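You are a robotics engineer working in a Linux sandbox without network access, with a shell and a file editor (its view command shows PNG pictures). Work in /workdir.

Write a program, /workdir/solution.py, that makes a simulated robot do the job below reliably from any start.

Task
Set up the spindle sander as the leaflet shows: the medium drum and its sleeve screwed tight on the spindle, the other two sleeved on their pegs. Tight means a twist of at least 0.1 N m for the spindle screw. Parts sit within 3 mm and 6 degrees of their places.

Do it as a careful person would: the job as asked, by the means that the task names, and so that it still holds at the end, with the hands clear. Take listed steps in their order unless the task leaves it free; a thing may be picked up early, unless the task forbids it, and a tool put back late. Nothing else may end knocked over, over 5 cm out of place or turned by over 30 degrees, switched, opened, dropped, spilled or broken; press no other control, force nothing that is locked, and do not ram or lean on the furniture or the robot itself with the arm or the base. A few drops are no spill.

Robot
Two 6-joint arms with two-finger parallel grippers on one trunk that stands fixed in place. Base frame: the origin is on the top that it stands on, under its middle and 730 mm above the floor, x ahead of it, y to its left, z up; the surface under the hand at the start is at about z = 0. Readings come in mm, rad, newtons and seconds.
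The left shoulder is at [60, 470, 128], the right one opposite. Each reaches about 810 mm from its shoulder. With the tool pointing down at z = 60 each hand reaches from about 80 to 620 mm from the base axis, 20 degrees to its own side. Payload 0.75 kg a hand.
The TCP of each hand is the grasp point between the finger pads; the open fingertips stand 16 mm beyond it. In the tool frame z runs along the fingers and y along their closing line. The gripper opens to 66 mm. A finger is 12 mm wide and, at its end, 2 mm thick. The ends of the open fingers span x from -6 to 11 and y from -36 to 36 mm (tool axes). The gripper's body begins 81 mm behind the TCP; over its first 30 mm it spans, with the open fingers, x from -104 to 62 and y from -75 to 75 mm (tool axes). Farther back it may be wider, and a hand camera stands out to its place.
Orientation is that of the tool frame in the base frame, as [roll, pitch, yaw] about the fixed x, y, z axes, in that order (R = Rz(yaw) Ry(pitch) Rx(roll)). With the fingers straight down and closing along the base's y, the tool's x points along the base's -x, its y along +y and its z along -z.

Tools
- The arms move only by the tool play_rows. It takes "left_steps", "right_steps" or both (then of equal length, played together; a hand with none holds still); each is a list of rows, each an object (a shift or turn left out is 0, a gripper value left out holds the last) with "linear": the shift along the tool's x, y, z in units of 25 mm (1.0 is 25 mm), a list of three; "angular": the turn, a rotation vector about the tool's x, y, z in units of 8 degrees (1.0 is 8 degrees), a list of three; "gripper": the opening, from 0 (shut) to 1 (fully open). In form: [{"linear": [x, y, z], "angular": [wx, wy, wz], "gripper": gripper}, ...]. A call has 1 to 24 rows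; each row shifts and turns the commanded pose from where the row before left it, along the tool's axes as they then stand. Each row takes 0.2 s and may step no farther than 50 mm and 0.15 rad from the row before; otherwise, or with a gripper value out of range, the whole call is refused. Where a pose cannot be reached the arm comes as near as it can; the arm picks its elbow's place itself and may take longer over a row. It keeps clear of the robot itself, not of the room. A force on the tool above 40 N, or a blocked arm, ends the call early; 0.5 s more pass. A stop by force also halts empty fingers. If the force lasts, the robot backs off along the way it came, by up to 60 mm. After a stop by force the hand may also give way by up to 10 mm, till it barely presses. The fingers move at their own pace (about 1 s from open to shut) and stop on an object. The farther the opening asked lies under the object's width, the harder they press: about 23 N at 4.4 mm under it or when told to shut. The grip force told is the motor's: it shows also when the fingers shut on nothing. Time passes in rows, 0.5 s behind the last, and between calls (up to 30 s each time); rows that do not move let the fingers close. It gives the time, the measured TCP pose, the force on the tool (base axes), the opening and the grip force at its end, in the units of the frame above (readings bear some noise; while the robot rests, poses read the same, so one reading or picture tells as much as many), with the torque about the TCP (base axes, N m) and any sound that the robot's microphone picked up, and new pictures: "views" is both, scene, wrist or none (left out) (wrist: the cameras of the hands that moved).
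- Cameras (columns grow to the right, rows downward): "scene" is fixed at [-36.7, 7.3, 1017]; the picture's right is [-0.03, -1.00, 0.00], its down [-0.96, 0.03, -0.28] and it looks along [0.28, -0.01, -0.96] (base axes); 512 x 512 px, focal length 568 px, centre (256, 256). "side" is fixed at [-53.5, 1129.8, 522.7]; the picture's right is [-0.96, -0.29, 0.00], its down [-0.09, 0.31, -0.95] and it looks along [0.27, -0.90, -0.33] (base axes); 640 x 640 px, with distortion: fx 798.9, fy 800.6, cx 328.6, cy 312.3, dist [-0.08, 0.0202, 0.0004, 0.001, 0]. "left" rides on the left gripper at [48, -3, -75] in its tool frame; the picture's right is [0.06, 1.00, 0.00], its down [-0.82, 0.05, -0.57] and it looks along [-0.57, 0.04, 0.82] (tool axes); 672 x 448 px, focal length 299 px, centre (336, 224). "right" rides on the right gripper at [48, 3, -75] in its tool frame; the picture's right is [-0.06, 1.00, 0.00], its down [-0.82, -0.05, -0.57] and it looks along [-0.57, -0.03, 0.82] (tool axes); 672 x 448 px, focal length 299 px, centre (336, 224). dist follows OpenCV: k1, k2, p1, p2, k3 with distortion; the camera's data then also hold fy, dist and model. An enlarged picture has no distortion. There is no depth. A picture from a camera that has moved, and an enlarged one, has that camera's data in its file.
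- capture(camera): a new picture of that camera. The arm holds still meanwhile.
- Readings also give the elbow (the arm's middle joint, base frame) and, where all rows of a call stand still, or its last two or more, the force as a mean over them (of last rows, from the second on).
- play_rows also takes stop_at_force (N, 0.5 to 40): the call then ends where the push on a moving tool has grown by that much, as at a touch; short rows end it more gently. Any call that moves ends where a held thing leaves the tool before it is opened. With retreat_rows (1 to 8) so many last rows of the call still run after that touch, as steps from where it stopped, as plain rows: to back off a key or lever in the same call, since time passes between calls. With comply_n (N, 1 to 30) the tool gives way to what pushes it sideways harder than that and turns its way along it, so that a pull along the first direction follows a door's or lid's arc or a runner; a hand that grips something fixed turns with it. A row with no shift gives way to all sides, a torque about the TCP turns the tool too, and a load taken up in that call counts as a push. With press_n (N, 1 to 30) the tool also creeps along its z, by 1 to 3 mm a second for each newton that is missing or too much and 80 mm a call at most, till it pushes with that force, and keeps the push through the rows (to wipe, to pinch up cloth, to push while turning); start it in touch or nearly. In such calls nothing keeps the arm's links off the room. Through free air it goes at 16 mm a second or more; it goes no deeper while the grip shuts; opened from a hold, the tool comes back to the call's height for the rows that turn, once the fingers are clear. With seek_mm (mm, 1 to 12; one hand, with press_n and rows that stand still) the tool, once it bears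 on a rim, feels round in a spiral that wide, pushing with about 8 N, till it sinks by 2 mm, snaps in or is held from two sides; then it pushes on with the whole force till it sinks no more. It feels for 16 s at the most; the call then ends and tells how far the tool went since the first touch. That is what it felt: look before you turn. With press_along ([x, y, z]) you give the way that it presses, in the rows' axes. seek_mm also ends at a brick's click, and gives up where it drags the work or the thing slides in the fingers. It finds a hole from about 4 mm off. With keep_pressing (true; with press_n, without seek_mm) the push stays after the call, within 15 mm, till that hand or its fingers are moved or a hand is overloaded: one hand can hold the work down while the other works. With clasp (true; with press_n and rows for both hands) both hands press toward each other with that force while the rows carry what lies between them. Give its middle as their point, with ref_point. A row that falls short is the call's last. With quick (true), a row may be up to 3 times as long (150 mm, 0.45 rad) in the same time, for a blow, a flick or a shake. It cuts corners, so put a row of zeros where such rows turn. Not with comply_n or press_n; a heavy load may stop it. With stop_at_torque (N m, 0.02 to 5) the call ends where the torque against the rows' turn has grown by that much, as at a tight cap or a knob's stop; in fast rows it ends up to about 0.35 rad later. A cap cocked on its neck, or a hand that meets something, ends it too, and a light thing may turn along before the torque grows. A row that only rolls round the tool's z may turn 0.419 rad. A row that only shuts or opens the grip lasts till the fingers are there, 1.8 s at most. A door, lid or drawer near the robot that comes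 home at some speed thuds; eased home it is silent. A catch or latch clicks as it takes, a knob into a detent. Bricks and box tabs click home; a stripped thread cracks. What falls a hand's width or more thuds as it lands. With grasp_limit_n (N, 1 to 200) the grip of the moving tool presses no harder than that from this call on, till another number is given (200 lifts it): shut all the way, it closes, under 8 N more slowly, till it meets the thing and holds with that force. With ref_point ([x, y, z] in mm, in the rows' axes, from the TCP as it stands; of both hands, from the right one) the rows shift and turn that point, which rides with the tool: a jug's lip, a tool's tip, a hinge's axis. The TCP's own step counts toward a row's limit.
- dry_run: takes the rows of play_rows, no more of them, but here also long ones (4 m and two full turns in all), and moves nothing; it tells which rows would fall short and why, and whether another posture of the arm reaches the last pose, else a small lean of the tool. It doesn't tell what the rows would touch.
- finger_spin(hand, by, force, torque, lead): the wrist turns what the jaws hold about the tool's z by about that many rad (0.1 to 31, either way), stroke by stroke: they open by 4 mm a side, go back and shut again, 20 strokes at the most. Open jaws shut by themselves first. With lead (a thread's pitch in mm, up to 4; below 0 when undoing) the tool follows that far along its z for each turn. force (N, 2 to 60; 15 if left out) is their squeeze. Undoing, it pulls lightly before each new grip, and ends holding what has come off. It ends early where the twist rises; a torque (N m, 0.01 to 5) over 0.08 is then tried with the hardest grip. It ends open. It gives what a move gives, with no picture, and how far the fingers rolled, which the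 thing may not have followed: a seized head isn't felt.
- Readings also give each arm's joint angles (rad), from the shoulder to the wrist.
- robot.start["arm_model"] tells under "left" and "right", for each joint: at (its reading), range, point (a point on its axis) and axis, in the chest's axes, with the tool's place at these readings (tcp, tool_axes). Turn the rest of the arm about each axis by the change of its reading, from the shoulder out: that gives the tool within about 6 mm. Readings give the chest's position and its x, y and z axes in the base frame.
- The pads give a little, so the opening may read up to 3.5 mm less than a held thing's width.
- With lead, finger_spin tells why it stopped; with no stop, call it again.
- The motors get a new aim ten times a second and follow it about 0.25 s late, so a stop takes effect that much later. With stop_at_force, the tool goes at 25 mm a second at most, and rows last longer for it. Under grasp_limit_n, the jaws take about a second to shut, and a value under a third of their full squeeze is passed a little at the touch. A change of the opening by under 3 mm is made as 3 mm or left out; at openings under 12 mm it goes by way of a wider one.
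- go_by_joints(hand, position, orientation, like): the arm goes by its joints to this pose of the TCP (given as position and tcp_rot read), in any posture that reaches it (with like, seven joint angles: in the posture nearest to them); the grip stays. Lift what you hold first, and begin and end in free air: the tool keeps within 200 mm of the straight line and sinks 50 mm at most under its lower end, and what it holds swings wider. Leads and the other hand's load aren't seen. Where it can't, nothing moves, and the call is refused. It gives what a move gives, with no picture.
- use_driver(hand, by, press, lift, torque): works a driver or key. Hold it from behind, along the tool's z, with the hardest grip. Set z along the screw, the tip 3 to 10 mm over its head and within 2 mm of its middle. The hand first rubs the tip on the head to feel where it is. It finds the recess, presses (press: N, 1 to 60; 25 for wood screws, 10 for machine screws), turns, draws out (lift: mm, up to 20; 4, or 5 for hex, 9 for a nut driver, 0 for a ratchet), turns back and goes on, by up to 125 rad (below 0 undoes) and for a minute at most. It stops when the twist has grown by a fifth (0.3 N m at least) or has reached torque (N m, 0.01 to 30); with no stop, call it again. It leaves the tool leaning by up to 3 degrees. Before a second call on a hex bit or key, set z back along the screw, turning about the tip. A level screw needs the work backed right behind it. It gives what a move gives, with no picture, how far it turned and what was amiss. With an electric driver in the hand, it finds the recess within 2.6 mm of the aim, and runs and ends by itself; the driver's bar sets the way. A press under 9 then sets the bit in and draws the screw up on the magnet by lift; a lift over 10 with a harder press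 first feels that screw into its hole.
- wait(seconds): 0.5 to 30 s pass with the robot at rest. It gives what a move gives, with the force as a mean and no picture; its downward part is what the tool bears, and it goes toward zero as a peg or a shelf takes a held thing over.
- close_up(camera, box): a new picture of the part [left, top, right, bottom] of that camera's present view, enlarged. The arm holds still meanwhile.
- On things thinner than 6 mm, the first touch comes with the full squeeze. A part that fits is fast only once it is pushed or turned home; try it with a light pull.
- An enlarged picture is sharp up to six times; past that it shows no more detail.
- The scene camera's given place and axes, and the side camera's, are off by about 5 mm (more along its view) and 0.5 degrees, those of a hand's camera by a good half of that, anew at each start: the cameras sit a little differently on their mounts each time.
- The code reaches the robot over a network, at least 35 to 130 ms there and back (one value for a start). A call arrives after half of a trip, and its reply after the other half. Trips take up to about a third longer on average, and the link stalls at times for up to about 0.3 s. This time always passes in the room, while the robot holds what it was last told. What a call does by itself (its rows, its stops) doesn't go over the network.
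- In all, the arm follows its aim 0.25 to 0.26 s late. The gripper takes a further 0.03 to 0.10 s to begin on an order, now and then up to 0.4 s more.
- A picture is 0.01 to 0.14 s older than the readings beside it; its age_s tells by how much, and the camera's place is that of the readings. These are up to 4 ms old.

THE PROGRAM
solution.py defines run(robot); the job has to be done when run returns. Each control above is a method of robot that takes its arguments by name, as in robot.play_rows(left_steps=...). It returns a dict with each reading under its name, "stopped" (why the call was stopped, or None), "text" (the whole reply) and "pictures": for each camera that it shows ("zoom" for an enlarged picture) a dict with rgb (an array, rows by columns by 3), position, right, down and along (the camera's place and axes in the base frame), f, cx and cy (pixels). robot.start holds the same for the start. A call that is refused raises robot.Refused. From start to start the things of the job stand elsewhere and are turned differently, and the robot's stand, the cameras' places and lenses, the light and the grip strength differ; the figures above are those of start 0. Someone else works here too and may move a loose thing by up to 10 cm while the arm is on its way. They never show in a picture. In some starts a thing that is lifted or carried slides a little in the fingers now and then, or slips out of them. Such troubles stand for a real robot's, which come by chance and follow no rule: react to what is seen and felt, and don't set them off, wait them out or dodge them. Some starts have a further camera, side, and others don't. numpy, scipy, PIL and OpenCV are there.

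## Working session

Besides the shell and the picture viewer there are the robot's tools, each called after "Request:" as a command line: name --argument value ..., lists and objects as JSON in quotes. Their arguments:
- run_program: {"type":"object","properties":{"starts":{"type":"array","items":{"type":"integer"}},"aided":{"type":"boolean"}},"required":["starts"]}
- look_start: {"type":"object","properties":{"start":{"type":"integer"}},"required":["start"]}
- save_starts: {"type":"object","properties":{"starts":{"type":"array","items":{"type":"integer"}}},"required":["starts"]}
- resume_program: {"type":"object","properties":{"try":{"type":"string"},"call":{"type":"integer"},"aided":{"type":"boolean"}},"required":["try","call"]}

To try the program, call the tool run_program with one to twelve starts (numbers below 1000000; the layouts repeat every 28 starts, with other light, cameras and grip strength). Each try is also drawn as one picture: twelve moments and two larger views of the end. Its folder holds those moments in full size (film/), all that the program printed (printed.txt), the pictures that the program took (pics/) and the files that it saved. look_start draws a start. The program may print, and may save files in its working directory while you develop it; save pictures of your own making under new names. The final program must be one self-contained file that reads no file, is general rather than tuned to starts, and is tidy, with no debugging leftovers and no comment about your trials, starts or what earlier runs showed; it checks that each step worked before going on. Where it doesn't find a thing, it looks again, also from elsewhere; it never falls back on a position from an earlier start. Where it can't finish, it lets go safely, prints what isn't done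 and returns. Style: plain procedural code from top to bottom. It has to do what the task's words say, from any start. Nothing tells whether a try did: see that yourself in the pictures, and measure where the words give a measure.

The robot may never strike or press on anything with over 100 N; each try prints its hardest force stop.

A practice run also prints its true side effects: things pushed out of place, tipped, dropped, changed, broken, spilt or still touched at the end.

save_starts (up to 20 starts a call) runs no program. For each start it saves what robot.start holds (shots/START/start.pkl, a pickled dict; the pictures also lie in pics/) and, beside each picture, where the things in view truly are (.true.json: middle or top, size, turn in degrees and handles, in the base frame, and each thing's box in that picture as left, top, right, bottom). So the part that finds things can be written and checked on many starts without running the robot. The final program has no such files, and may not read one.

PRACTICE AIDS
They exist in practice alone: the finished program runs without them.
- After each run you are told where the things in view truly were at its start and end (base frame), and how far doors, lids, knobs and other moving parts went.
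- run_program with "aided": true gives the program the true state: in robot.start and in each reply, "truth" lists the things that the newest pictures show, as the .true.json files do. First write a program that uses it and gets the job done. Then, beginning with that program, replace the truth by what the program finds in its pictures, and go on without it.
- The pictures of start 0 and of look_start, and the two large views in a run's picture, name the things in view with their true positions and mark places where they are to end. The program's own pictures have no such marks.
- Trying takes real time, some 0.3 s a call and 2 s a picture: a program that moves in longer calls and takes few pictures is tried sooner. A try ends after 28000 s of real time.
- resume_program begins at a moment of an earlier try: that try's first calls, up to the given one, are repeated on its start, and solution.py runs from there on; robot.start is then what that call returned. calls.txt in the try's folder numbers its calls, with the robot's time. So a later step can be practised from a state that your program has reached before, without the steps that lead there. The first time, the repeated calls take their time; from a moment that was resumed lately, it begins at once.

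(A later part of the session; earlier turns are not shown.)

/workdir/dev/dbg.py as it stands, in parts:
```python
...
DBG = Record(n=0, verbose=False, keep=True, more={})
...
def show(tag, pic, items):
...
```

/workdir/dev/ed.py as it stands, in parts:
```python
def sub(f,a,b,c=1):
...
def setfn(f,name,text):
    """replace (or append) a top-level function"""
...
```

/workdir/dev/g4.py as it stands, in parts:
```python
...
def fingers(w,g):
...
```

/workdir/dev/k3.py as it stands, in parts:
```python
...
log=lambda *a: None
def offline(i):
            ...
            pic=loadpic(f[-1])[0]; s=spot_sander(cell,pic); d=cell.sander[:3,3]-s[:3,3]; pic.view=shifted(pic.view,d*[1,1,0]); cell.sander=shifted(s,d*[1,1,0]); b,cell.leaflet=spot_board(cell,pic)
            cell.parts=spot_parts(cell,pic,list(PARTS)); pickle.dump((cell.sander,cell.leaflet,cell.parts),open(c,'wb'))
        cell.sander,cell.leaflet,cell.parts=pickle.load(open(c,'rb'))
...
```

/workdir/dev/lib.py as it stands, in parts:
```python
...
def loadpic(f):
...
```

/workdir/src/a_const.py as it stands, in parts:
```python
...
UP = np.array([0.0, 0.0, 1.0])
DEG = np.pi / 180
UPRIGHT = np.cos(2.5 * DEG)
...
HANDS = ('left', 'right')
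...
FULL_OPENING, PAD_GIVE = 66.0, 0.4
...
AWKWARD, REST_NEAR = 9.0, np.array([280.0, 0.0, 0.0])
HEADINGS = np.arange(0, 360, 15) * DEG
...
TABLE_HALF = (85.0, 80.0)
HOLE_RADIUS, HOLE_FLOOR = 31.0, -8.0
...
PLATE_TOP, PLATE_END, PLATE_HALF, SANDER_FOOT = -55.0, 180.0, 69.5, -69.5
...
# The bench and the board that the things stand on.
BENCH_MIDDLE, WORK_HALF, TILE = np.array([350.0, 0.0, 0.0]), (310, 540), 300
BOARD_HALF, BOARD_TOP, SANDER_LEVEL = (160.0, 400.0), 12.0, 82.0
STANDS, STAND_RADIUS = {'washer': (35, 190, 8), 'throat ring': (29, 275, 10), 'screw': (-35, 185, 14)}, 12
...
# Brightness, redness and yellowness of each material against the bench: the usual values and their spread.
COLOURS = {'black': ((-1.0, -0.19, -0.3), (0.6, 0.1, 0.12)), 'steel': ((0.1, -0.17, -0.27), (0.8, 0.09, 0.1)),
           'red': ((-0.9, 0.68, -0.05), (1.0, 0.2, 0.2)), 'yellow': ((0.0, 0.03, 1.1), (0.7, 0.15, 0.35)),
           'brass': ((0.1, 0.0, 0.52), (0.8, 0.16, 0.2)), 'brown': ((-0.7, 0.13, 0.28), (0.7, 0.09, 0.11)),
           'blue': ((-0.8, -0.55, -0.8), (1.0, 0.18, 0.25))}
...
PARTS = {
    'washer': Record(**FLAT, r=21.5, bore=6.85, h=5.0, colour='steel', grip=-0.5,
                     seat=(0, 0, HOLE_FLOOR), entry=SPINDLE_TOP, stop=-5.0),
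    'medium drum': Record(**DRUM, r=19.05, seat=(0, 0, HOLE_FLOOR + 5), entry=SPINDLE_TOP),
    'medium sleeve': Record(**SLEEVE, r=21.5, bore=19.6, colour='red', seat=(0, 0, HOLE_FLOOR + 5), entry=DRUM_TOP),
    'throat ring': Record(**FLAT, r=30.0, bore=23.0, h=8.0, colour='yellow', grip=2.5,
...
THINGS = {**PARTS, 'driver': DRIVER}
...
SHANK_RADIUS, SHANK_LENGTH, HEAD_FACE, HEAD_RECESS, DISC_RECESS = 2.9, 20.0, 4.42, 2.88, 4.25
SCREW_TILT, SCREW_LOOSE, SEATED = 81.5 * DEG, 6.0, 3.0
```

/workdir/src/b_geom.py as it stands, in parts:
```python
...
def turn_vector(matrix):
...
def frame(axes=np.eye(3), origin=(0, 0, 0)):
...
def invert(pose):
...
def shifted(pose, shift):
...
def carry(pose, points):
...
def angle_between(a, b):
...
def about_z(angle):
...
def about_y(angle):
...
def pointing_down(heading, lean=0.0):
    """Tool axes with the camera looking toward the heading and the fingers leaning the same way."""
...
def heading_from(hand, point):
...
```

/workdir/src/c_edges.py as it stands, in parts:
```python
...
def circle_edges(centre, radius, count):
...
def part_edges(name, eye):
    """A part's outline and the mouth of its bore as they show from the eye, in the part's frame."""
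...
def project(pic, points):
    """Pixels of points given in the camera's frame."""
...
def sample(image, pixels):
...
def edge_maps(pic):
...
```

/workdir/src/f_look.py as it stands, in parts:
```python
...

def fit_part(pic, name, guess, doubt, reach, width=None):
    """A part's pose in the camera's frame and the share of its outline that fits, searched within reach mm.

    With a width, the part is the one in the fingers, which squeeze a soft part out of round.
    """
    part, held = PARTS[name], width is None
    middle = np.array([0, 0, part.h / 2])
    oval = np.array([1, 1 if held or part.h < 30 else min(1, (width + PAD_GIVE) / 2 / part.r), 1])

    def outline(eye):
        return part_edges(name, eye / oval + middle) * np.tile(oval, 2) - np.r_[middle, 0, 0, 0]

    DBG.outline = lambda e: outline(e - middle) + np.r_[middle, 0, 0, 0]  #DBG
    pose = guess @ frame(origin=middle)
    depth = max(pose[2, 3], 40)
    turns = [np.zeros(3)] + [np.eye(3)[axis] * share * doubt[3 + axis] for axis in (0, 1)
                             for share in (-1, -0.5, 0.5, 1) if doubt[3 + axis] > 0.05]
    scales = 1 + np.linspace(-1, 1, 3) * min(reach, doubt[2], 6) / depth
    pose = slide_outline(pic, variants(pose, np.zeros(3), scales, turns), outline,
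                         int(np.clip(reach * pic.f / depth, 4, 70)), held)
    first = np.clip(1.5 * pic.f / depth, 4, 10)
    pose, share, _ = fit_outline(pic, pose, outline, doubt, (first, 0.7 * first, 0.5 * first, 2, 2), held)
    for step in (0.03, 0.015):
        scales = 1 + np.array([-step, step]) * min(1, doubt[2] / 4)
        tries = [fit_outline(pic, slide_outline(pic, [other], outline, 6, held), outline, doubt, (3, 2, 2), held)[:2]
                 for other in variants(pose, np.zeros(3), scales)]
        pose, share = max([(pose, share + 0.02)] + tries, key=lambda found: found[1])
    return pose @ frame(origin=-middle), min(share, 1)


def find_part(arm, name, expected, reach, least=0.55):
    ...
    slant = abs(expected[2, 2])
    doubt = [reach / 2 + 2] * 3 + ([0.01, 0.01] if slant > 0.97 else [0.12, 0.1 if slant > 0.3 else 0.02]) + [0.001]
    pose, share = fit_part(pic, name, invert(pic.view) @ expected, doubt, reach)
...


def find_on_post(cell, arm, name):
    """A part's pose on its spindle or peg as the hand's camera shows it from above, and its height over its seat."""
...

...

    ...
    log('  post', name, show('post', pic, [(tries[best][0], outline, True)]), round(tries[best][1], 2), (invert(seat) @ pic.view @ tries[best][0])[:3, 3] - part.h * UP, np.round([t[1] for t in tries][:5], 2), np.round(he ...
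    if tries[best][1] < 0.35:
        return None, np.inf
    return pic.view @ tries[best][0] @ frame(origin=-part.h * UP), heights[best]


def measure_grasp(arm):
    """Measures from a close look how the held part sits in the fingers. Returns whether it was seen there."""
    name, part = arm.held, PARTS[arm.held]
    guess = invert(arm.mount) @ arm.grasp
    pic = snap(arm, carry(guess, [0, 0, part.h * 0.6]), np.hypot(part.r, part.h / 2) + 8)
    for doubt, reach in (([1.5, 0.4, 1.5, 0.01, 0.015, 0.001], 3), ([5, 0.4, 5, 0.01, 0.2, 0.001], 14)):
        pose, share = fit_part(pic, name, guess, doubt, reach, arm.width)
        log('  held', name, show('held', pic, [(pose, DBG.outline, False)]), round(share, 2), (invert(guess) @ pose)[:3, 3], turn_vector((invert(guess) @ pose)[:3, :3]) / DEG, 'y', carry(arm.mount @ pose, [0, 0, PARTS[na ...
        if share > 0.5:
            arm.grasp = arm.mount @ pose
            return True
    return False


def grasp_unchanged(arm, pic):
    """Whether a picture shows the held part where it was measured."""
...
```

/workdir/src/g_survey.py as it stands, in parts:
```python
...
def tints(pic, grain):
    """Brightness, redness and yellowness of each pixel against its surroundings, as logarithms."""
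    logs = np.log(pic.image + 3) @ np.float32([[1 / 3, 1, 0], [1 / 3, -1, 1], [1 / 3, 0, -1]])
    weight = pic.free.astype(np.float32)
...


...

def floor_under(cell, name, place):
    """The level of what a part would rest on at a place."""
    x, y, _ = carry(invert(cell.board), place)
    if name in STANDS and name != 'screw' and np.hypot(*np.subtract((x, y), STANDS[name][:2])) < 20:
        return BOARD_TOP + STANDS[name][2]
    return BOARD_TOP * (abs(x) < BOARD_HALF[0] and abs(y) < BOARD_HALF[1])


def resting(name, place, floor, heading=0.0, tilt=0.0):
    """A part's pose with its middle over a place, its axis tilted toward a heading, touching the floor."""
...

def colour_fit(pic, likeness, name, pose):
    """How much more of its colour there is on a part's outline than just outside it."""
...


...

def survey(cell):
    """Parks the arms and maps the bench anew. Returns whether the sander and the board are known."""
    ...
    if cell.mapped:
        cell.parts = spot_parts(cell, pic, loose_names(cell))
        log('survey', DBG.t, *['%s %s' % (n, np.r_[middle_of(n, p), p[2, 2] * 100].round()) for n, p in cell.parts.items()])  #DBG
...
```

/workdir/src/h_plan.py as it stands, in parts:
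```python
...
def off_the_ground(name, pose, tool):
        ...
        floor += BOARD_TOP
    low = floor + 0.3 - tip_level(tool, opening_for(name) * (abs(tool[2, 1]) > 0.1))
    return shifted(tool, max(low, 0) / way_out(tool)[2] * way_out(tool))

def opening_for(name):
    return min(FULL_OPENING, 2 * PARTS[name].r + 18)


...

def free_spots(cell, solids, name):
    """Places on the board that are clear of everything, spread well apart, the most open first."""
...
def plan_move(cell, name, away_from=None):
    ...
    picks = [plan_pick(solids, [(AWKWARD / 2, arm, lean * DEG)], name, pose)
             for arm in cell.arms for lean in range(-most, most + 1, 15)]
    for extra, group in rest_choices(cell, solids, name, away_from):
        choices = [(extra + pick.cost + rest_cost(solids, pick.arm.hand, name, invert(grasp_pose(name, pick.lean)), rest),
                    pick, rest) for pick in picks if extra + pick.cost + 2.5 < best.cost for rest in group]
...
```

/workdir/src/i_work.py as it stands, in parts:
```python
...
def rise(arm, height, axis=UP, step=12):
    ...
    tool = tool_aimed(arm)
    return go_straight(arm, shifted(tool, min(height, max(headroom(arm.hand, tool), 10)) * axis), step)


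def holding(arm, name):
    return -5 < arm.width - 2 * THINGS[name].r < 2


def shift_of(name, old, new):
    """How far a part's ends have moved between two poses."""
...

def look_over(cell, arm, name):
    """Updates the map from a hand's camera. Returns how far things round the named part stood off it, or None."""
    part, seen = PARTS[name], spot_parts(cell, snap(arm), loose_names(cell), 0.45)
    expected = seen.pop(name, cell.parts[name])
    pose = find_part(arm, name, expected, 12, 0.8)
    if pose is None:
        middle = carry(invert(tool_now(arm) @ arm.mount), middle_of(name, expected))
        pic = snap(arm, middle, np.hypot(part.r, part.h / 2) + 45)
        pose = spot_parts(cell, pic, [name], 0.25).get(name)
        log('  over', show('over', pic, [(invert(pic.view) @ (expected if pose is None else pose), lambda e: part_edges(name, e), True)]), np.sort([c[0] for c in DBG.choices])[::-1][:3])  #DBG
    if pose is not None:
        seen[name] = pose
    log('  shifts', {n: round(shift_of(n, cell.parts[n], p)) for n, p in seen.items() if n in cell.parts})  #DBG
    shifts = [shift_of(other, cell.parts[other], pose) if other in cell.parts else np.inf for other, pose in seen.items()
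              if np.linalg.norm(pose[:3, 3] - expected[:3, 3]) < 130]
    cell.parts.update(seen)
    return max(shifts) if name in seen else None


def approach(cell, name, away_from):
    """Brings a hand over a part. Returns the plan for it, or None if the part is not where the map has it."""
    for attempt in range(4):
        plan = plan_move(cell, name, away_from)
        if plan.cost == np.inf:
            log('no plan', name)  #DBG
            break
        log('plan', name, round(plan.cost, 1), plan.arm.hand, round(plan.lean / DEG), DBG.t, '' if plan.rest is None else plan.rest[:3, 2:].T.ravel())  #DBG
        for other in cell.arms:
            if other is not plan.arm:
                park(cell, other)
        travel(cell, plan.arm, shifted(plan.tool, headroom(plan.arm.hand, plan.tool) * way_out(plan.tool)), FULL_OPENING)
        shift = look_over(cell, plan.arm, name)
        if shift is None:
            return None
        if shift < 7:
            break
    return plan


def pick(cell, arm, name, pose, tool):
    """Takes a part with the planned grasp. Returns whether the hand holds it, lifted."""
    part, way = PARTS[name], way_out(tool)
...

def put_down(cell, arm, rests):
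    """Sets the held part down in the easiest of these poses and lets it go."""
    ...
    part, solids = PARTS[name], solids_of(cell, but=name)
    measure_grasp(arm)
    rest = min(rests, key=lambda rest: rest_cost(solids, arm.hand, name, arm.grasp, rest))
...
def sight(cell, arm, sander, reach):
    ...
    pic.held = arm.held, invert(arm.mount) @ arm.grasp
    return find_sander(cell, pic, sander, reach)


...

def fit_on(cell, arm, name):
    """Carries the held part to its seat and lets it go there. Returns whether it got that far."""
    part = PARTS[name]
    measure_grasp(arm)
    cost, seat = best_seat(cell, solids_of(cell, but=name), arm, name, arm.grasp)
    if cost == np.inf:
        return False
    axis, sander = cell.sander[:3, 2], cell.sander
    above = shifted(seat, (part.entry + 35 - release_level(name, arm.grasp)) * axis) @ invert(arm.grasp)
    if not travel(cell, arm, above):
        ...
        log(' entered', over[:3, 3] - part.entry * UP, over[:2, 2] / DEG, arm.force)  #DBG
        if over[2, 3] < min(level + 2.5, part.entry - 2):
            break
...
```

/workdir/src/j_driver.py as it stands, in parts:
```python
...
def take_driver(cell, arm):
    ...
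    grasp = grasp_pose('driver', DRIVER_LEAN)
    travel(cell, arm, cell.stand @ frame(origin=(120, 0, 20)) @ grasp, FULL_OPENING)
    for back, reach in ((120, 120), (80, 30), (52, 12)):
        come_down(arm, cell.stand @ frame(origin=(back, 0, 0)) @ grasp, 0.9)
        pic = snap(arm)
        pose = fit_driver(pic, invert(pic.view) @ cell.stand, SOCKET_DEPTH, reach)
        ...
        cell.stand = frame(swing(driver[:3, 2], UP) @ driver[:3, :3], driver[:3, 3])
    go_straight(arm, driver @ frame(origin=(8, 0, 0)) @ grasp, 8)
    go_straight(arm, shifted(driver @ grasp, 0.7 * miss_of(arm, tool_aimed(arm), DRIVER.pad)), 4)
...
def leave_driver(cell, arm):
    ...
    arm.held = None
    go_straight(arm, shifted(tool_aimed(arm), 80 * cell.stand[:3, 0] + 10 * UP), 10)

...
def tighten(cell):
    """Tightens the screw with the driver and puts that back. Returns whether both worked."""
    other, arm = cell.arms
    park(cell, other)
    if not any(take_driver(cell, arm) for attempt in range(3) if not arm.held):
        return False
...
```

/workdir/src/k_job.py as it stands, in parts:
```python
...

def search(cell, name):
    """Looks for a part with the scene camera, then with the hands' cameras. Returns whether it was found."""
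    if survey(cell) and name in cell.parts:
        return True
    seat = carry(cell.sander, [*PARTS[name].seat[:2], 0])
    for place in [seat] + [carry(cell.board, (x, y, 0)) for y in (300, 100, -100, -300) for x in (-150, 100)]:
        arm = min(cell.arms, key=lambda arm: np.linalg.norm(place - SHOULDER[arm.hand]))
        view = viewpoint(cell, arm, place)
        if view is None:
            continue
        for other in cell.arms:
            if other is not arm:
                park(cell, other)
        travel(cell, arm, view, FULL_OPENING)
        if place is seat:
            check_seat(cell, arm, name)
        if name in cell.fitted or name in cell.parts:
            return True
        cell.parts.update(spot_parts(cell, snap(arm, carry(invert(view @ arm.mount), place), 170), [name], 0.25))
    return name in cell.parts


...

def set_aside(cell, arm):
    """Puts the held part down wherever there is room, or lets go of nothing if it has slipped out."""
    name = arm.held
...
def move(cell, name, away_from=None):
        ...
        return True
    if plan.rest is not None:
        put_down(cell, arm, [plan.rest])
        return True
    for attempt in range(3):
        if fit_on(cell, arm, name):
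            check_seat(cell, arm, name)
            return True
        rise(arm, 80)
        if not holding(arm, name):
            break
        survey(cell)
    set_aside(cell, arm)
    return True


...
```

```bash
cd /workdir; cat > /tmp/e2.py <<'E'
exec(open('/workdir/dev/ed.py').read())
sub('src/a_const.py',"COLOURS = {","TINT = np.float32([[1 / 3, 1, 0], [1 / 3, -1, 1], [1 / 3, 0, -1]])\nCOLOURS = {")
setfn('src/f_look.py','fit_part','''def fit_part(pic, name, guess, doubt, reach, width=None):
    """A part's pose in the camera's frame and the share of its outline that fits, searched within reach mm.

    With a width, the part is the one in the fingers, which squeeze a soft part out of round.
    """
    part, loose = PARTS[name], width is None
    pivot = UP * (part.h / 2 if loose else part.grip)
    oval = np.array([1, 1 if loose or part.h < 30 else min(1, (width + PAD_GIVE) / 2 / part.r), 1])

    def outline(eye):
        return part_edges(name, eye / oval + pivot) * np.tile(oval, 2) - np.r_[pivot, 0, 0, 0]

    DBG.outline = lambda e: outline(e - pivot) + np.r_[pivot, 0, 0, 0]  #DBG
    pose = guess @ frame(origin=pivot)
    depth = max(pose[2, 3], 40)
    turns = [np.zeros(3)] + [np.eye(3)[axis] * share * doubt[3 + axis] for axis in (0, 1)
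                             for share in (-1, -0.5, 0.5, 1) if doubt[3 + axis] > 0.05]
    scales = 1 + np.linspace(-1, 1, 3) * min(reach, doubt[2], 6) / depth
    pose = slide_outline(pic, variants(pose, np.zeros(3), scales, turns), outline,
                         int(np.clip(reach * pic.f / depth, 4, 70)), loose)
    first = np.clip(1.5 * pic.f / depth, 4, 10)
    pose, share, _ = fit_outline(pic, pose, outline, doubt, (first, 0.7 * first, 0.5 * first, 2, 2), loose)
    for step in (0.03, 0.015):
        for start in variants(pose, np.zeros(3), 1 + np.array([-step, step]) * min(1, doubt[2] / 4)):
            other, other_share, _ = fit_outline(pic, slide_outline(pic, [start], outline, 6, loose), outline, doubt,
                                                (3, 2, 2), loose)
            if other_share > share + 0.02:
                pose, share = other, other_share
    return pose @ frame(origin=-pivot), share
''')
sub('src/f_look.py',"([0.01, 0.01] if slant > 0.97 else","([0.01, 0.01] if slant > UPRIGHT else")
setfn('src/f_look.py','measure_grasp','''def measure_grasp(arm):
    """Measures from a close look how the held part sits in the fingers. Returns whether it was seen there."""
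    name, part = arm.held, PARTS[arm.held]
    guess, cocked = invert(arm.mount) @ arm.grasp, 0.18 if name == 'screw' else 0.01
    pic = snap(arm, carry(guess, [0, 0, part.h * 0.6]), np.hypot(part.r, part.h / 2) + 8)
    pose, share = fit_part(pic, name, guess, [1.5, 0.4, 1.5, cocked, 0.015, 0.001], 3, arm.width)
    if share < 0.8:
        other, other_share = fit_part(pic, name, guess, [5, 0.4, 5, cocked + 0.02, 0.2, 0.001], 14, arm.width)
        if other_share > share + 0.1:
            pose, share = other, other_share
    log('  held', name, show('held', pic, [(pose, DBG.outline, False)]), round(share, 2), (invert(guess) @ pose)[:3, 3], turn_vector((invert(guess) @ pose)[:3, :3]) / DEG, 'y', carry(arm.mount @ pose, [0, 0, PARTS[name].grip])[1].round(2))  #DBG
    if share > 0.45:
        arm.grasp = arm.mount @ pose
    return share > 0.45
''')
sub('src/f_look.py','def find_on_post(','''def shows_colour(pic, name, top):
    """Whether a fair share of a part's top face, given by its pose in the camera's frame, has the part's colour."""
    part = PARTS[name]
    usual, spread = np.float32(COLOURS[part.colour])
    pixels = project(pic, carry(top, circle_edges([0, 0, 0], (part.r + part.bore) / 2, 40)[:, :3]))
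    tint = np.log(sample(pic.image, pixels[None])[0] + 3) @ TINT + COLOURS['steel'][0]
    DBG.colour = np.mean(np.linalg.norm(((tint - usual) / (spread + 0.1))[:, 1:], axis=1) < 2)  #DBG
    return part.colour in ('steel', 'black') or np.mean(np.linalg.norm(((tint - usual) / (spread + 0.1))[:, 1:], axis=1) < 2) > 0.2


def find_on_post(''')
sub('src/f_look.py',"    if tries[best][1] < 0.35:\n","    if tries[best][1] < 0.45 or not shows_colour(pic, name, tries[best][0]):\n        log('  not on post', shows_colour(pic, name, tries[best][0]))  #DBG\n")

# ---- survey
sub('src/g_survey.py',"np.log(pic.image + 3) @ np.float32([[1 / 3, 1, 0], [1 / 3, -1, 1], [1 / 3, 0, -1]])","np.log(pic.image + 3) @ TINT")
setfn('src/g_survey.py','stances','''def stances(pic, name, ray, floor, slopes=()):
    """The ways in which a part could rest on a line of sight, in groups of like ones, each with how usual it is.

    slopes are the headings toward which it may lean off the board's edge.
    """
    if name == 'screw':
        groups = [(1, [(floor, heading, SCREW_TILT) for heading in HEADINGS]), (0.6, [(floor, 0, np.pi)])]
    elif PARTS[name].h > 30:
        groups = [(1, [(floor, 0, 0)]), (1, [(floor, heading, np.pi / 2) for heading in np.arange(0, 180, 10) * DEG])]
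    else:
        groups = [(1, [(floor, 0, 0)]), *((1, [(0, heading, tilt * DEG) for tilt in (20, 30, 40, 50)]) for heading in slopes),
                  (0.8, [(floor, heading, tilt * DEG) for heading in HEADINGS[::2] for tilt in (12, 25, 40, 60)])]
    groups = [(usual, [resting(name, np.zeros(3), *stance) for stance in group]) for usual, group in groups]
    return [(usual, [shifted(pose, at_level(pic, ray, middle_of(name, pose)[2]) * [1, 1, 0]) for pose in group])
            for usual, group in groups]
''')
setfn('src/g_survey.py','floor_under','''def floor_under(cell, name, place):
    """The level of what a part would rest on at a place, and the headings in which the board's edge falls off there."""
    local = carry(invert(cell.board), place)[:2]
    if name in STANDS and name != 'screw' and np.linalg.norm(local - STANDS[name][:2]) < 20:
        return BOARD_TOP + STANDS[name][2], []
    outward = [cell.board[:2, axis] * np.sign(local[axis])
               for axis in np.flatnonzero(np.abs(np.abs(local) - BOARD_HALF) < PARTS[name].r)]
    return BOARD_TOP * (np.abs(local) < BOARD_HALF).all(), [np.arctan2(y, x) for x, y in outward]
''')
setfn('src/g_survey.py','colour_fit','''def likeness_of(name, tint):
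    usual, spread = np.float32(COLOURS[PARTS[name].colour])
    return np.exp(-0.5 * np.square((tint - usual) / spread).sum(2))


def colour_fit(pic, likeness, name, pose):
    """How much of its colour there is on a part's outline, and how much just outside it."""
    part = PARTS[name]
    pieces = [(SHANK_RADIUS, 0, SHANK_LENGTH), (part.r, SHANK_LENGTH, part.h)] if name == 'screw' else [(part.r, 0, part.h)]
    inner, whole, outer = (np.any([silhouette(pic, corners_of(cylinder(pose, *piece), margin)) for piece in pieces], 0)
                           for margin in (0, 1.5, 6))
    inner &= ~np.all([silhouette(pic, corners_of(cylinder(pose, part.bore, z, z))) for z in (0, part.h)], 0)
    return [likeness[area & pic.free].sum() / (area.sum() + 1) for area in (inner, outer & ~whole)]


def match_stances(pic, name, groups, hiding):
    """For each group of stances the pose that fits best, and how well. The hiding solids are left out of the picture."""
    part = PARTS[name]
    near = from_above(pic, middle_of(name, groups[0][1][0]), part.h / 2 + part.r + 35, 0.35 if name == 'screw' else 0.6)
    mask_solids(near, hiding)
    found = []
    for usual, guesses in groups:
        doubt = [5, 5, 1, 0.002, 0.002, 0.002] if len(guesses) == 1 else [1, 5, 5, 0.1, 0.02, 0.002]
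        pose, share = match(near, guesses, lambda eye: part_edges(name, eye), 24, doubt if usual > 0.9 else [3, 3, 3, 0.15, 0.15, 0.002])
        found.append((usual * share, pose))
    return found


def spot_on_bench(cell, pic, names):
    """Poses in which the named parts may lie on the bench or the board, as (score, name, pose)."""
    top = from_above(pic, BENCH_MIDDLE + 30 * UP, np.add(WORK_HALF, 90), 1.2)
    hiding = sander_solids(cell) + fixed_solids(cell)
    hiding.append(cylinder(cell.board @ frame(origin=(*STANDS['screw'][:2], 0)), STAND_RADIUS, 0, STANDS['screw'][2]))
    mask_solids(top, hiding)
    for arm in cell.arms:
        if tool_now(arm)[2, 3] < pic.view[2, 3] - 300:
            top.free &= ~silhouette(top, carry(tool_now(arm), 1.1 * hand_shape(FULL_OPENING)[:, :3]))
    top.free &= silhouette(top, corners_of(slab(frame(origin=cell.board[:3, 3] * [0, 1, 0] + BENCH_MIDDLE), BENCH_HALF, 0, 0)))
    tint, found = tints(top, 1.2), []
    for name in names:
        likeness = likeness_of(name, tint)
        for ray in peaks(top, likeness, 0.6 * PARTS[name].r + 1, 12 if name == 'screw' else 6):
            groups = stances(top, name, ray, *floor_under(cell, name, at_level(top, ray, BOARD_TOP + 5)))
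            for share, pose in match_stances(pic, name, groups, hiding):
                inner, outer = colour_fit(top, likeness, name, pose)
                found.append((share * max(inner - outer, 0) ** 0.5, name, pose))
    DBG.top = top  #DBG
    return found


def spot_on_sander(cell, pic, name):
    """Poses in which a part may have fallen onto the sander's table or plate, as (score, name, pose)."""
    pic = Record(**{**vars(pic), 'view': invert(cell.sander) @ pic.view})
    table, plate, *posts = sander_solids(Record(sander=np.eye(4), fitted=cell.fitted))
    top = from_above(pic, np.array([45.0, 0, 0]), (190, 130), 0.8)
    mask_solids(top, posts)
    on_table = top.free & silhouette(top, corners_of(slab(np.eye(4), np.subtract(TABLE_HALF, 4), 0, 0)))
    if not on_table.any():
        return []
    logs = np.log(top.image + 3) @ TINT
    strength = likeness = likeness_of(name, logs - np.median(logs[on_table], axis=0) + np.float32(COLOURS['steel'][0]))
    if PARTS[name].colour == 'steel':
        hole = silhouette(top, corners_of(cylinder(np.eye(4), HOLE_RADIUS + 2, 0, 0)))
        strength = likeness * np.where(on_table & ~hole, edge_maps(top).max(0)[1:-1, 1:-1], ~silhouette(top, corners_of(table, 3)))
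    strength = strength * np.any([silhouette(top, corners_of(solid, 10)) for solid in (table, plate)], 0)
    found = []
    for ray in peaks(top, strength.astype(np.float32), PARTS[name].r, 8):
        high = (np.abs(at_level(top, ray, 4)[:2]) < np.add(TABLE_HALF, 3)).all()
        for share, pose in match_stances(pic, name, stances(top, name, ray, 0 if high else PLATE_TOP), posts + [table] * (not high)):
            inner, outer = colour_fit(top, likeness, name, pose)
            found.append((share * max(inner - 0.7 * outer, 0) ** 0.5, name, cell.sander @ pose))
    return found
''')
setfn('src/g_survey.py','spot_parts','''def spot_parts(cell, pic, names, least=0.18, sought=None):
    """The poses of those of the named parts that a picture shows with at least that score.

    The sought part is looked for on top of the sander as well.
    """
    choices = spot_on_bench(cell, pic, names) + (spot_on_sander(cell, pic, sought) if sought else [])
    choices = [(score * 0.6 ** sum(np.linalg.norm(middle_of(name, pose) - place) < 20 for place in cell.misses[name]),
                name, pose) for score, name, pose in choices]
    DBG.choices = choices  #DBG
    found = {}
    for score, name, pose in sorted(choices, key=lambda choice: -choice[0]):
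        apart = [np.linalg.norm(middle_of(name, pose) - middle_of(other, known)) > PARTS[other].r
                 for other, known in found.items()]
        if score > least and name not in found and all(apart):
            found[name] = pose
    return found
''')
sub('src/g_survey.py',"def survey(cell):","def survey(cell, sought=None):")
sub('src/g_survey.py',"spot_parts(cell, pic, loose_names(cell))","spot_parts(cell, pic, loose_names(cell), sought=sought)")
sub('src/a_const.py',"BENCH_MIDDLE, WORK_HALF, TILE = np.array([350.0, 0.0, 0.0]), (310, 540), 300","BENCH_MIDDLE, BENCH_HALF, WORK_HALF, TILE = np.array([350.0, 0.0, 0.0]), (375, 600), (310, 540), 300")

# ---- planning
setfn('src/h_plan.py','opening_for','''def opening_for(name):
    return 34 if name == 'screw' else min(FULL_OPENING, 2 * PARTS[name].r + 18)
''')
sub('src/h_plan.py','def free_spots(','''def rough_picks(cell, solids, pose):
    """For each arm the best way to take the screw by its middle, any way round, only to move it."""
    shape, picks = hand_shape(opening_for('screw')), []
    pose = pose @ frame(about_z(np.arctan2(-pose[2, 1], -pose[2, 0])))
    for arm in cell.arms:
        choices = []
        for heading in np.arctan2(pose[1, 2], pose[0, 2]) + HEADINGS:
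            for lean in (-30, -15, 0, 15, 30, 45):
                axes = pointing_down(heading, lean * DEG)
                tool = off_the_ground('screw', pose, frame(axes, middle_of('screw', pose) - axes @ PARTS['screw'].pad))
                askew = abs(np.sin(2 * angle_between(axes[:, 1], pose[:3, 2])))
                cost = AWKWARD + pose_cost(solids, arm.hand, tool, (0, 25, 60), shape) + 3 * askew + abs(lean) / 20
                choices.append(Record(cost=cost, arm=arm, pose=pose, tool=tool, lean=lean * DEG))
        picks.append(min(choices, key=lambda choice: choice.cost))
    return picks


def free_spots(''')
sub('src/h_plan.py',"""             for arm in cell.arms for lean in range(-most, most + 1, 15)]
""","""             for arm in cell.arms for lean in range(-most, most + 1, 15)]
    picks += rough_picks(cell, solids, pose) if name == 'screw' else []
""")
sub('src/h_plan.py',"invert(grasp_pose(name, pick.lean)), rest),","invert(pick.tool) @ pick.pose, rest),")

# ---- work
sub('src/i_work.py',"max(headroom(arm.hand, tool), 10)","max(headroom(arm.hand, tool, axis), 10)")
setfn('src/i_work.py','holding','''def holding(arm, name):
    if name == 'screw':
        return SHANK_RADIUS < arm.width < PARTS[name].h + 3
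    return -5 < arm.width - 2 * THINGS[name].r < 2
''')
setfn('src/i_work.py','look_over','''def look_over(cell, arm, name):
    """Updates the map from a hand's camera. Returns how far things round the named part stood off it, or None."""
    part, seen = PARTS[name], spot_parts(cell, snap(arm), loose_names(cell), 0.45)
    expected = seen.pop(name, cell.parts[name])
    pose = find_part(arm, name, expected, 12, 0.7)
    if pose is None:
        middle = carry(invert(tool_now(arm) @ arm.mount), middle_of(name, expected))
        pic = snap(arm, middle, np.hypot(part.r, part.h / 2) + 45)
        pose = spot_parts(cell, pic, [name], 0.25, name if foot_level(name, expected) > BOARD_TOP + 11 else None).get(name)
        log('  over', show('over', pic, [(invert(pic.view) @ (expected if pose is None else pose), lambda e: part_edges(name, e), True)]), np.sort([c[0] for c in DBG.choices])[::-1][:3])  #DBG
    if pose is not None:
        seen[name] = pose
    log('  shifts', {n: round(shift_of(n, cell.parts[n], p)) for n, p in seen.items() if n in cell.parts})  #DBG
    shifts = [shift_of(other, cell.parts[other], pose) if other in cell.parts else np.inf for other, pose in seen.items()
              if np.linalg.norm(pose[:3, 3] - expected[:3, 3]) < 130]
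    cell.parts.update(seen)
    return max(shifts) if name in seen else None


def viewpoint(cell, place):
    """The arm and the tool's pose from which a camera looks down on a place most easily. The pose may be None."""
    solids, shape, choices = solids_of(cell), hand_shape(FULL_OPENING), []
    for arm in cell.arms:
        for heading in heading_from(arm.hand, place) + np.arange(-90, 91, 30) * DEG:
            for slant in np.array([12, 25, 38, 50]) * DEG:
                tool = camera_over(arm, place, heading, slant, 250)
                choices.append((pose_cost(solids, arm.hand, tool, (-25, 0), shape) + 2 * slant, arm, tool))
    cost, arm, tool = min(choices, key=lambda choice: choice[0])
    return arm, tool if cost < np.inf else None


def bring_hand(cell, arm, tool):
    """Parks the other arm and takes this one's open hand to a pose. Returns whether it got there."""
    for other in cell.arms:
        if other is not arm:
            park(cell, other)
    return travel(cell, arm, tool, FULL_OPENING)
''')
setfn('src/i_work.py','approach','''def approach(cell, name, away_from):
    """Brings a hand over a part. Returns the plan for it, or None if the part is not where the map has it."""
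    for attempt in range(5):
        plan = plan_move(cell, name, away_from)
        if plan.cost < np.inf:
            log('plan', name, round(plan.cost, 1), plan.arm.hand, round(plan.lean / DEG), DBG.t, '' if plan.rest is None else plan.rest[:3, 2:].T.ravel())  #DBG
            arm, view = plan.arm, look_pose(solids_of(cell, but=name), plan.arm.hand, plan.tool)
        else:
            log('no plan', name)  #DBG
            arm, view = viewpoint(cell, middle_of(name, cell.parts[name]))
            if view is None or attempt:
                break
        if not bring_hand(cell, arm, view):
            shun(cell, arm, plan.tool if plan.cost < np.inf else view)
            continue
        shift = look_over(cell, arm, name)
        if shift is None:
            return None
        if shift < 7 and plan.cost < np.inf:
            break
    return plan
''')
setfn('src/i_work.py','pick','''def reach_for(arm, name, pose, tool):
    """Guides the open fingers round a part. Returns its pose as last seen, or None if they did not get there."""
    part, way = PARTS[name], way_out(tool)
    top = carry(pose, [[0, 0, 0], [0, 0, part.h]])[:, 2].max() + part.r * np.hypot(*pose[:2, 2])
    hover = top + 9 - tip_level(tool)
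    grasp, leeway = invert(pose) @ tool, [1.0, 2.0] if name == 'screw' else [2.0, min(2.0, 31.2 - part.r)]
    for height, reach in ((hover + 25, 9), (hover, 4)):
        if not come_down(arm, shifted(tool, min(height, headroom(arm.hand, tool, way)) * way), 0.9):
            return None
        pose = find_part(arm, name, pose, reach)
        if pose is None:
            return None
        tool = off_the_ground(name, pose, pose @ grasp)
    set_opening(arm, opening_for(name))
    for attempt in range(6):
        miss = miss_of(arm, tool, part.pad)
        log('  pick miss', np.array([miss @ np.cross(way, tool[:3, 1]), miss @ tool[:3, 1], miss @ way + hover]))  #DBG
        if abs(miss @ tool[:3, 1]) < leeway[1] and abs(miss @ np.cross(way, tool[:3, 1])) < leeway[0]:
            break
        if not come_down(arm, shifted(tool, hover * way)):
            return None
    short = sink(arm, tool, part.pad, way)
    log('  at grasp', miss_of(arm, tool, part.pad), arm.force, DBG.t)  #DBG
    return pose if short < 3 else None


def pick(cell, arm, name, pose, tool):
    """Takes a part with the planned grasp. Returns whether the hand holds it, lifted."""
    pose = reach_for(arm, name, pose, tool)
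    if pose is not None:
        set_opening(arm, 0, grasp_limit_n=PARTS[name].squeeze)
        log('  width', round(arm.width - 2 * PARTS[name].r, 1), DBG.reply[arm.hand + '_gripper_force'])  #DBG
        if holding(arm, name):
            arm.held, arm.grasp = name, invert(tool_now(arm)) @ pose
            if abs(arm.grasp[1, 2]) < 0.2:
                arm.grasp = frame(about_y(np.arctan2(arm.grasp[0, 2], arm.grasp[2, 2])), arm.grasp[:3, 3] * [1, 0, 1])
            del cell.parts[name]
            rise(arm, 100, pose[:3, 2] if pose[2, 2] > 0.99 else UP)
            if holding(arm, name):
                return True
        arm.held = None
        set_opening(arm, opening_for(name))
    shun(cell, arm, tool)
    rise(arm, 80, way_out(tool))
    return False
''')
setfn('src/i_work.py','put_down','''def put_down(cell, arm, rest=None):
    """Sets the held part down in that pose or, failing that, wherever is easiest, and lets it go."""
    name = arm.held
    if holding(arm, name) and abs(arm.grasp[1, 2]) < 0.3:
        measure_grasp(arm)
    for attempt in range(4):
        solids = solids_of(cell)
        if not holding(arm, name):
            break
        if rest is None or rest_cost(solids, arm.hand, name, arm.grasp, rest) == np.inf:
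            rest = min(((extra + rest_cost(solids, arm.hand, name, arm.grasp, rest), rest)
                        for extra, group in rest_choices(cell, solids, name) for rest in group), key=lambda choice: choice[0])[1]
        tool = off_the_ground(name, rest, rest @ invert(arm.grasp))
        log('put down', name, rest[:3, 3], rest[:3, 2], rest_cost(solids, arm.hand, name, arm.grasp, rest))  #DBG
        if travel(cell, arm, shifted(tool, 50 * UP)) and come_down(arm, shifted(tool, 12 * UP), 0.9):
            sink(arm, shifted(tool, -3 * UP), PARTS[name].pad, push=4)
            cell.parts[name] = shifted(rest, (tool_now(arm) @ arm.grasp - rest)[:3, 3] * [1, 1, 0])
            break
        shun(cell, arm, tool)
        rise(arm, 40)
        rest = None
    arm.held = None
    set_opening(arm, opening_for(name))
    rise(arm, 100)
''')
sub('src/i_work.py',"""    return find_sander(cell, pic, sander, reach)
""","""    found = find_sander(cell, pic, sander, reach)
    return find_sander(cell, pic, sander, 44) if found is None else found
""")
sub('src/i_work.py',"if over[2, 3] < min(level + 2.5, part.entry - 2):","if over[2, 3] < min(level + 3.2, part.entry - 0.5):")
sub('src/i_work.py','''def fit_on(cell, arm, name):
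    """Carries the held part to its seat and lets it go there. Returns whether it got that far."""
    part = PARTS[name]
    measure_grasp(arm)
    cost, seat = best_seat(cell, solids_of(cell, but=name), arm, name, arm.grasp)
    if cost == np.inf:
        return False
    axis, sander = cell.sander[:3, 2], cell.sander
''','''def fit_on(cell, arm, name, seat):
    """Carries the held part to a pose on its seat and lets it go there. Returns whether it got that far."""
    part, axis, sander = PARTS[name], cell.sander[:3, 2], cell.sander
''')

# ---- driver
sub('src/j_driver.py','''    travel(cell, arm, cell.stand @ frame(origin=(120, 0, 20)) @ grasp, FULL_OPENING)
    for back, reach in ((120, 120), (80, 30), (52, 12)):
        come_down(arm, cell.stand @ frame(origin=(back, 0, 0)) @ grasp, 0.9)
''','''    if not bring_hand(cell, arm, cell.stand @ frame(origin=(14, 0, 105)) @ grasp):
        return False
    for height, reach in ((85, 100), (60, 20)):
        come_down(arm, cell.stand @ frame(origin=(14, 0, height)) @ grasp, 0.9)
''')
sub('src/j_driver.py',"go_straight(arm, driver @ frame(origin=(8, 0, 0)) @ grasp, 8)","go_straight(arm, driver @ frame(origin=(0, 0, 8)) @ grasp, 8)")
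sub('src/j_driver.py',"shifted(tool_aimed(arm), 80 * cell.stand[:3, 0] + 10 * UP), 10)","shifted(tool_aimed(arm), 12 * cell.stand[:3, 0] + 90 * UP), 10)")
sub('src/j_driver.py',"""    other, arm = cell.arms
    park(cell, other)
""","""    arm = cell.arms[HANDS.index('right')]
""")

# ---- job
setfn('src/k_job.py','search','''def search(cell, name):
    """Looks for a part with the scene camera, then with the hands' cameras. Returns whether it was found."""
    if survey(cell, name) and name in cell.parts:
        return True
    seat = carry(cell.sander, [*PARTS[name].seat[:2], 0])
    around = carry(cell.sander, [(0, 125, SANDER_FOOT), (0, -125, SANDER_FOOT), (-130, 0, SANDER_FOOT), (150, 0, SANDER_FOOT)])
    places = [carry(cell.board, (x, y, 0)) for x, y in ((130, 330), (-120, 460), (-230, 220), (150, 0), (-230, -220), (-120, -460), (170, -330))]
    for place in [seat, *sorted(around, key=lambda place: -place[0]), *places]:
        arm, view = viewpoint(cell, place)
        if view is None or not bring_hand(cell, arm, view):
            continue
        if place is seat:
            check_seat(cell, arm, name)
        if name not in cell.fitted and name not in cell.parts:
            pic = snap(arm)
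            cell.parts.update(spot_parts(cell, pic, [name], 0.22, name))
            log('  search', show('search', pic, []), place.round(), np.sort([c[0] for c in DBG.choices])[::-1][:3])  #DBG
        if name in cell.fitted or name in cell.parts:
            return True
    return False
''')
import re
s=open('/workdir/src/k_job.py').read()
s=re.sub(r'def viewpoint\(.*?\n\n\ndef set_aside\(.*?\n\n\n','',s,flags=re.S); open('/workdir/src/k_job.py','w').write(s)
sub('src/k_job.py','''    if plan.rest is not None:
        put_down(cell, arm, [plan.rest])
        return True
    for attempt in range(3):
        if fit_on(cell, arm, name):
            check_seat(cell, arm, name)
            return True
        rise(arm, 80)
        if not holding(arm, name):
            break
        survey(cell)
    set_aside(cell, arm)
    return True
''','''    for attempt in range(3 if plan.rest is None else 0):
        measure_grasp(arm)
        cost, seat = best_seat(cell, solids_of(cell), arm, name, arm.grasp)
        if cost == np.inf:
            break
        if fit_on(cell, arm, name, seat):
            check_seat(cell, arm, name)
            return True
        if not holding(arm, name):
            break
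        shun(cell, arm, seat @ invert(arm.grasp))
        rise(arm, 60, cell.sander[:3, 2])
        if attempt == 1:
            survey(cell)
    put_down(cell, arm, plan.rest)
    return True
''')
sub('src/k_job.py',"            set_aside(cell, arm)\n","            put_down(cell, arm)\n")
E
python3 /tmp/e2.py && cat > dev/s3.py <<'E'
exec(open('/workdir/dev/k3.py').read().split("if __name__=='__main__':\n  for i in map")[0])
# colour check on saved post pictures
import re
for d in sorted(glob.glob('/workdir/runs/03[45]_*')):
    out=[]
    for m in re.finditer(r'post ([a-z ]+?) (\d+) ([\d.]+)',open(d+'/log.txt').read()):
        pic,poses=loadpic(d+'/d%03d.pkl'%int(m[2])); shows_colour(pic,m[1],poses[0]); out.append('%s %s/%.2f'%(m[1][-6:],m[3],DBG.colour))
    print(d[-7:],*out,sep='; ')
d='/workdir/runs/035_start62'
E
python3 dev/s3.py; cat dev/s2.py
```

```text
_start0
start56; washer 0.62/1.00; m drum 0.83/1.00; sleeve 0.75/1.00; t ring 1.0/0.53; p disc 0.96/1.00; screw 0.9/1.00; e drum 1.0/1.00; l drum 0.85/1.00; sleeve 0.76/1.00; sleeve 0.72/1.00
start58; washer 0.61/1.00; m drum 0.83/1.00; sleeve 0.74/1.00; t ring 1.0/0.50; p disc 0.31/0.00; p disc 0.93/1.00; screw 0.31/0.50; screw 0.27/0.50; screw 0.31/0.50
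start62; washer 0.7/1.00; m drum 0.86/1.00; sleeve 0.72/1.00; t ring 0.97/0.53; p disc 0.92/1.00; screw 0.92/1.00
start66; washer 0.71/1.00; m drum 0.83/1.00; sleeve 0.77/1.00; t ring 0.55/0.00; p disc 0.93/1.00; screw 0.25/0.47; screw 0.22/0.50
exec(open('/workdir/dev/lib.py').read())
from tab import truth
import time
out=[]
def log(*a): out.append(' '.join(map(str,a)))
ims=[]
for f in sorted(sum([glob.glob(a) for a in sys.argv[1:]],[])):
    t0=time.time(); out.clear()
    pic,_=loadpic(f); i=int(f.split('start')[1].split('/')[0]); T=truth(i%28)
    cell=Record(fitted=[],parts={},arms=[]); cell.misses={n:[] for n in PARTS}; cell.sander=spot_sander(cell,pic)
    s=T['spindle sander']; R=about_z(s['yaw']*DEG); e=carry(cell.sander,[47.5,0,0])-s['centre']
    cell.board,cell.leaflet=spot_board(cell,pic); b=T.get('spindle sander board')
    t1=time.time(); found=spot_parts(cell,pic,list(PARTS))
    print(i,i%28,out[0][:60],e.round(),'tilt',(cell.sander[:2,2]/DEG).round(1),s['tilt'],*out[1:],(cell.board[:3,3]-b['centre']).round() if b else '',round(t1-t0),round(time.time()-t1))
    o=[]
    for n in PARTS:
        ch=sorted([(c[0],np.linalg.norm((middle_of(n,c[2])-T[TN[n]]['centre'])),np.arccos(abs(c[2][2,2]))/DEG) for c in DBG.choices if c[1]==n])[::-1]
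        good=[c for c in ch if c[1]<28 and abs(c[2]-min(T[TN[n]]['tilt'],180-T[TN[n]]['tilt']))<20]; bad=[c for c in ch if c not in good]
        ok=n in found and np.linalg.norm(middle_of(n,found[n])-T[TN[n]]['centre'])<28
        o.append('%s%.2f/%.2f(%d)'%('' if ok else '!!'+n,good[0][0] if good else 0,bad[0][0] if bad else 0,good[0][1] if good else 99))
    print('   ',*o,*[np.r_[np.round(DBG.more[id(c[2])],2),c[2][:2,3].round()] for c in sorted(DBG.choices,key=lambda c:-c[0]) if c[1]=='screw'][:2])
    top=DBG.top; top.free[:]=True; B=invert(top.view)
    items=[(B@cell.board,board_edges,True),(B@cell.sander,sander_edges,True)]+([(B@cell.leaflet,leaflet_edges,True)] if cell.leaflet is not None else [])+[(B@p,lambda e,n=n:part_edges(n,e),True) for n,p in found.items()]
    items.append((B@cell.board,lambda e:circle_edges(SCREW_STAND+SCREW_STAND_TOP*UP,SCREW_STAND_RADIUS,16),True))
    ims.append(overlay(top,items))
grid(ims[:6],2)
```

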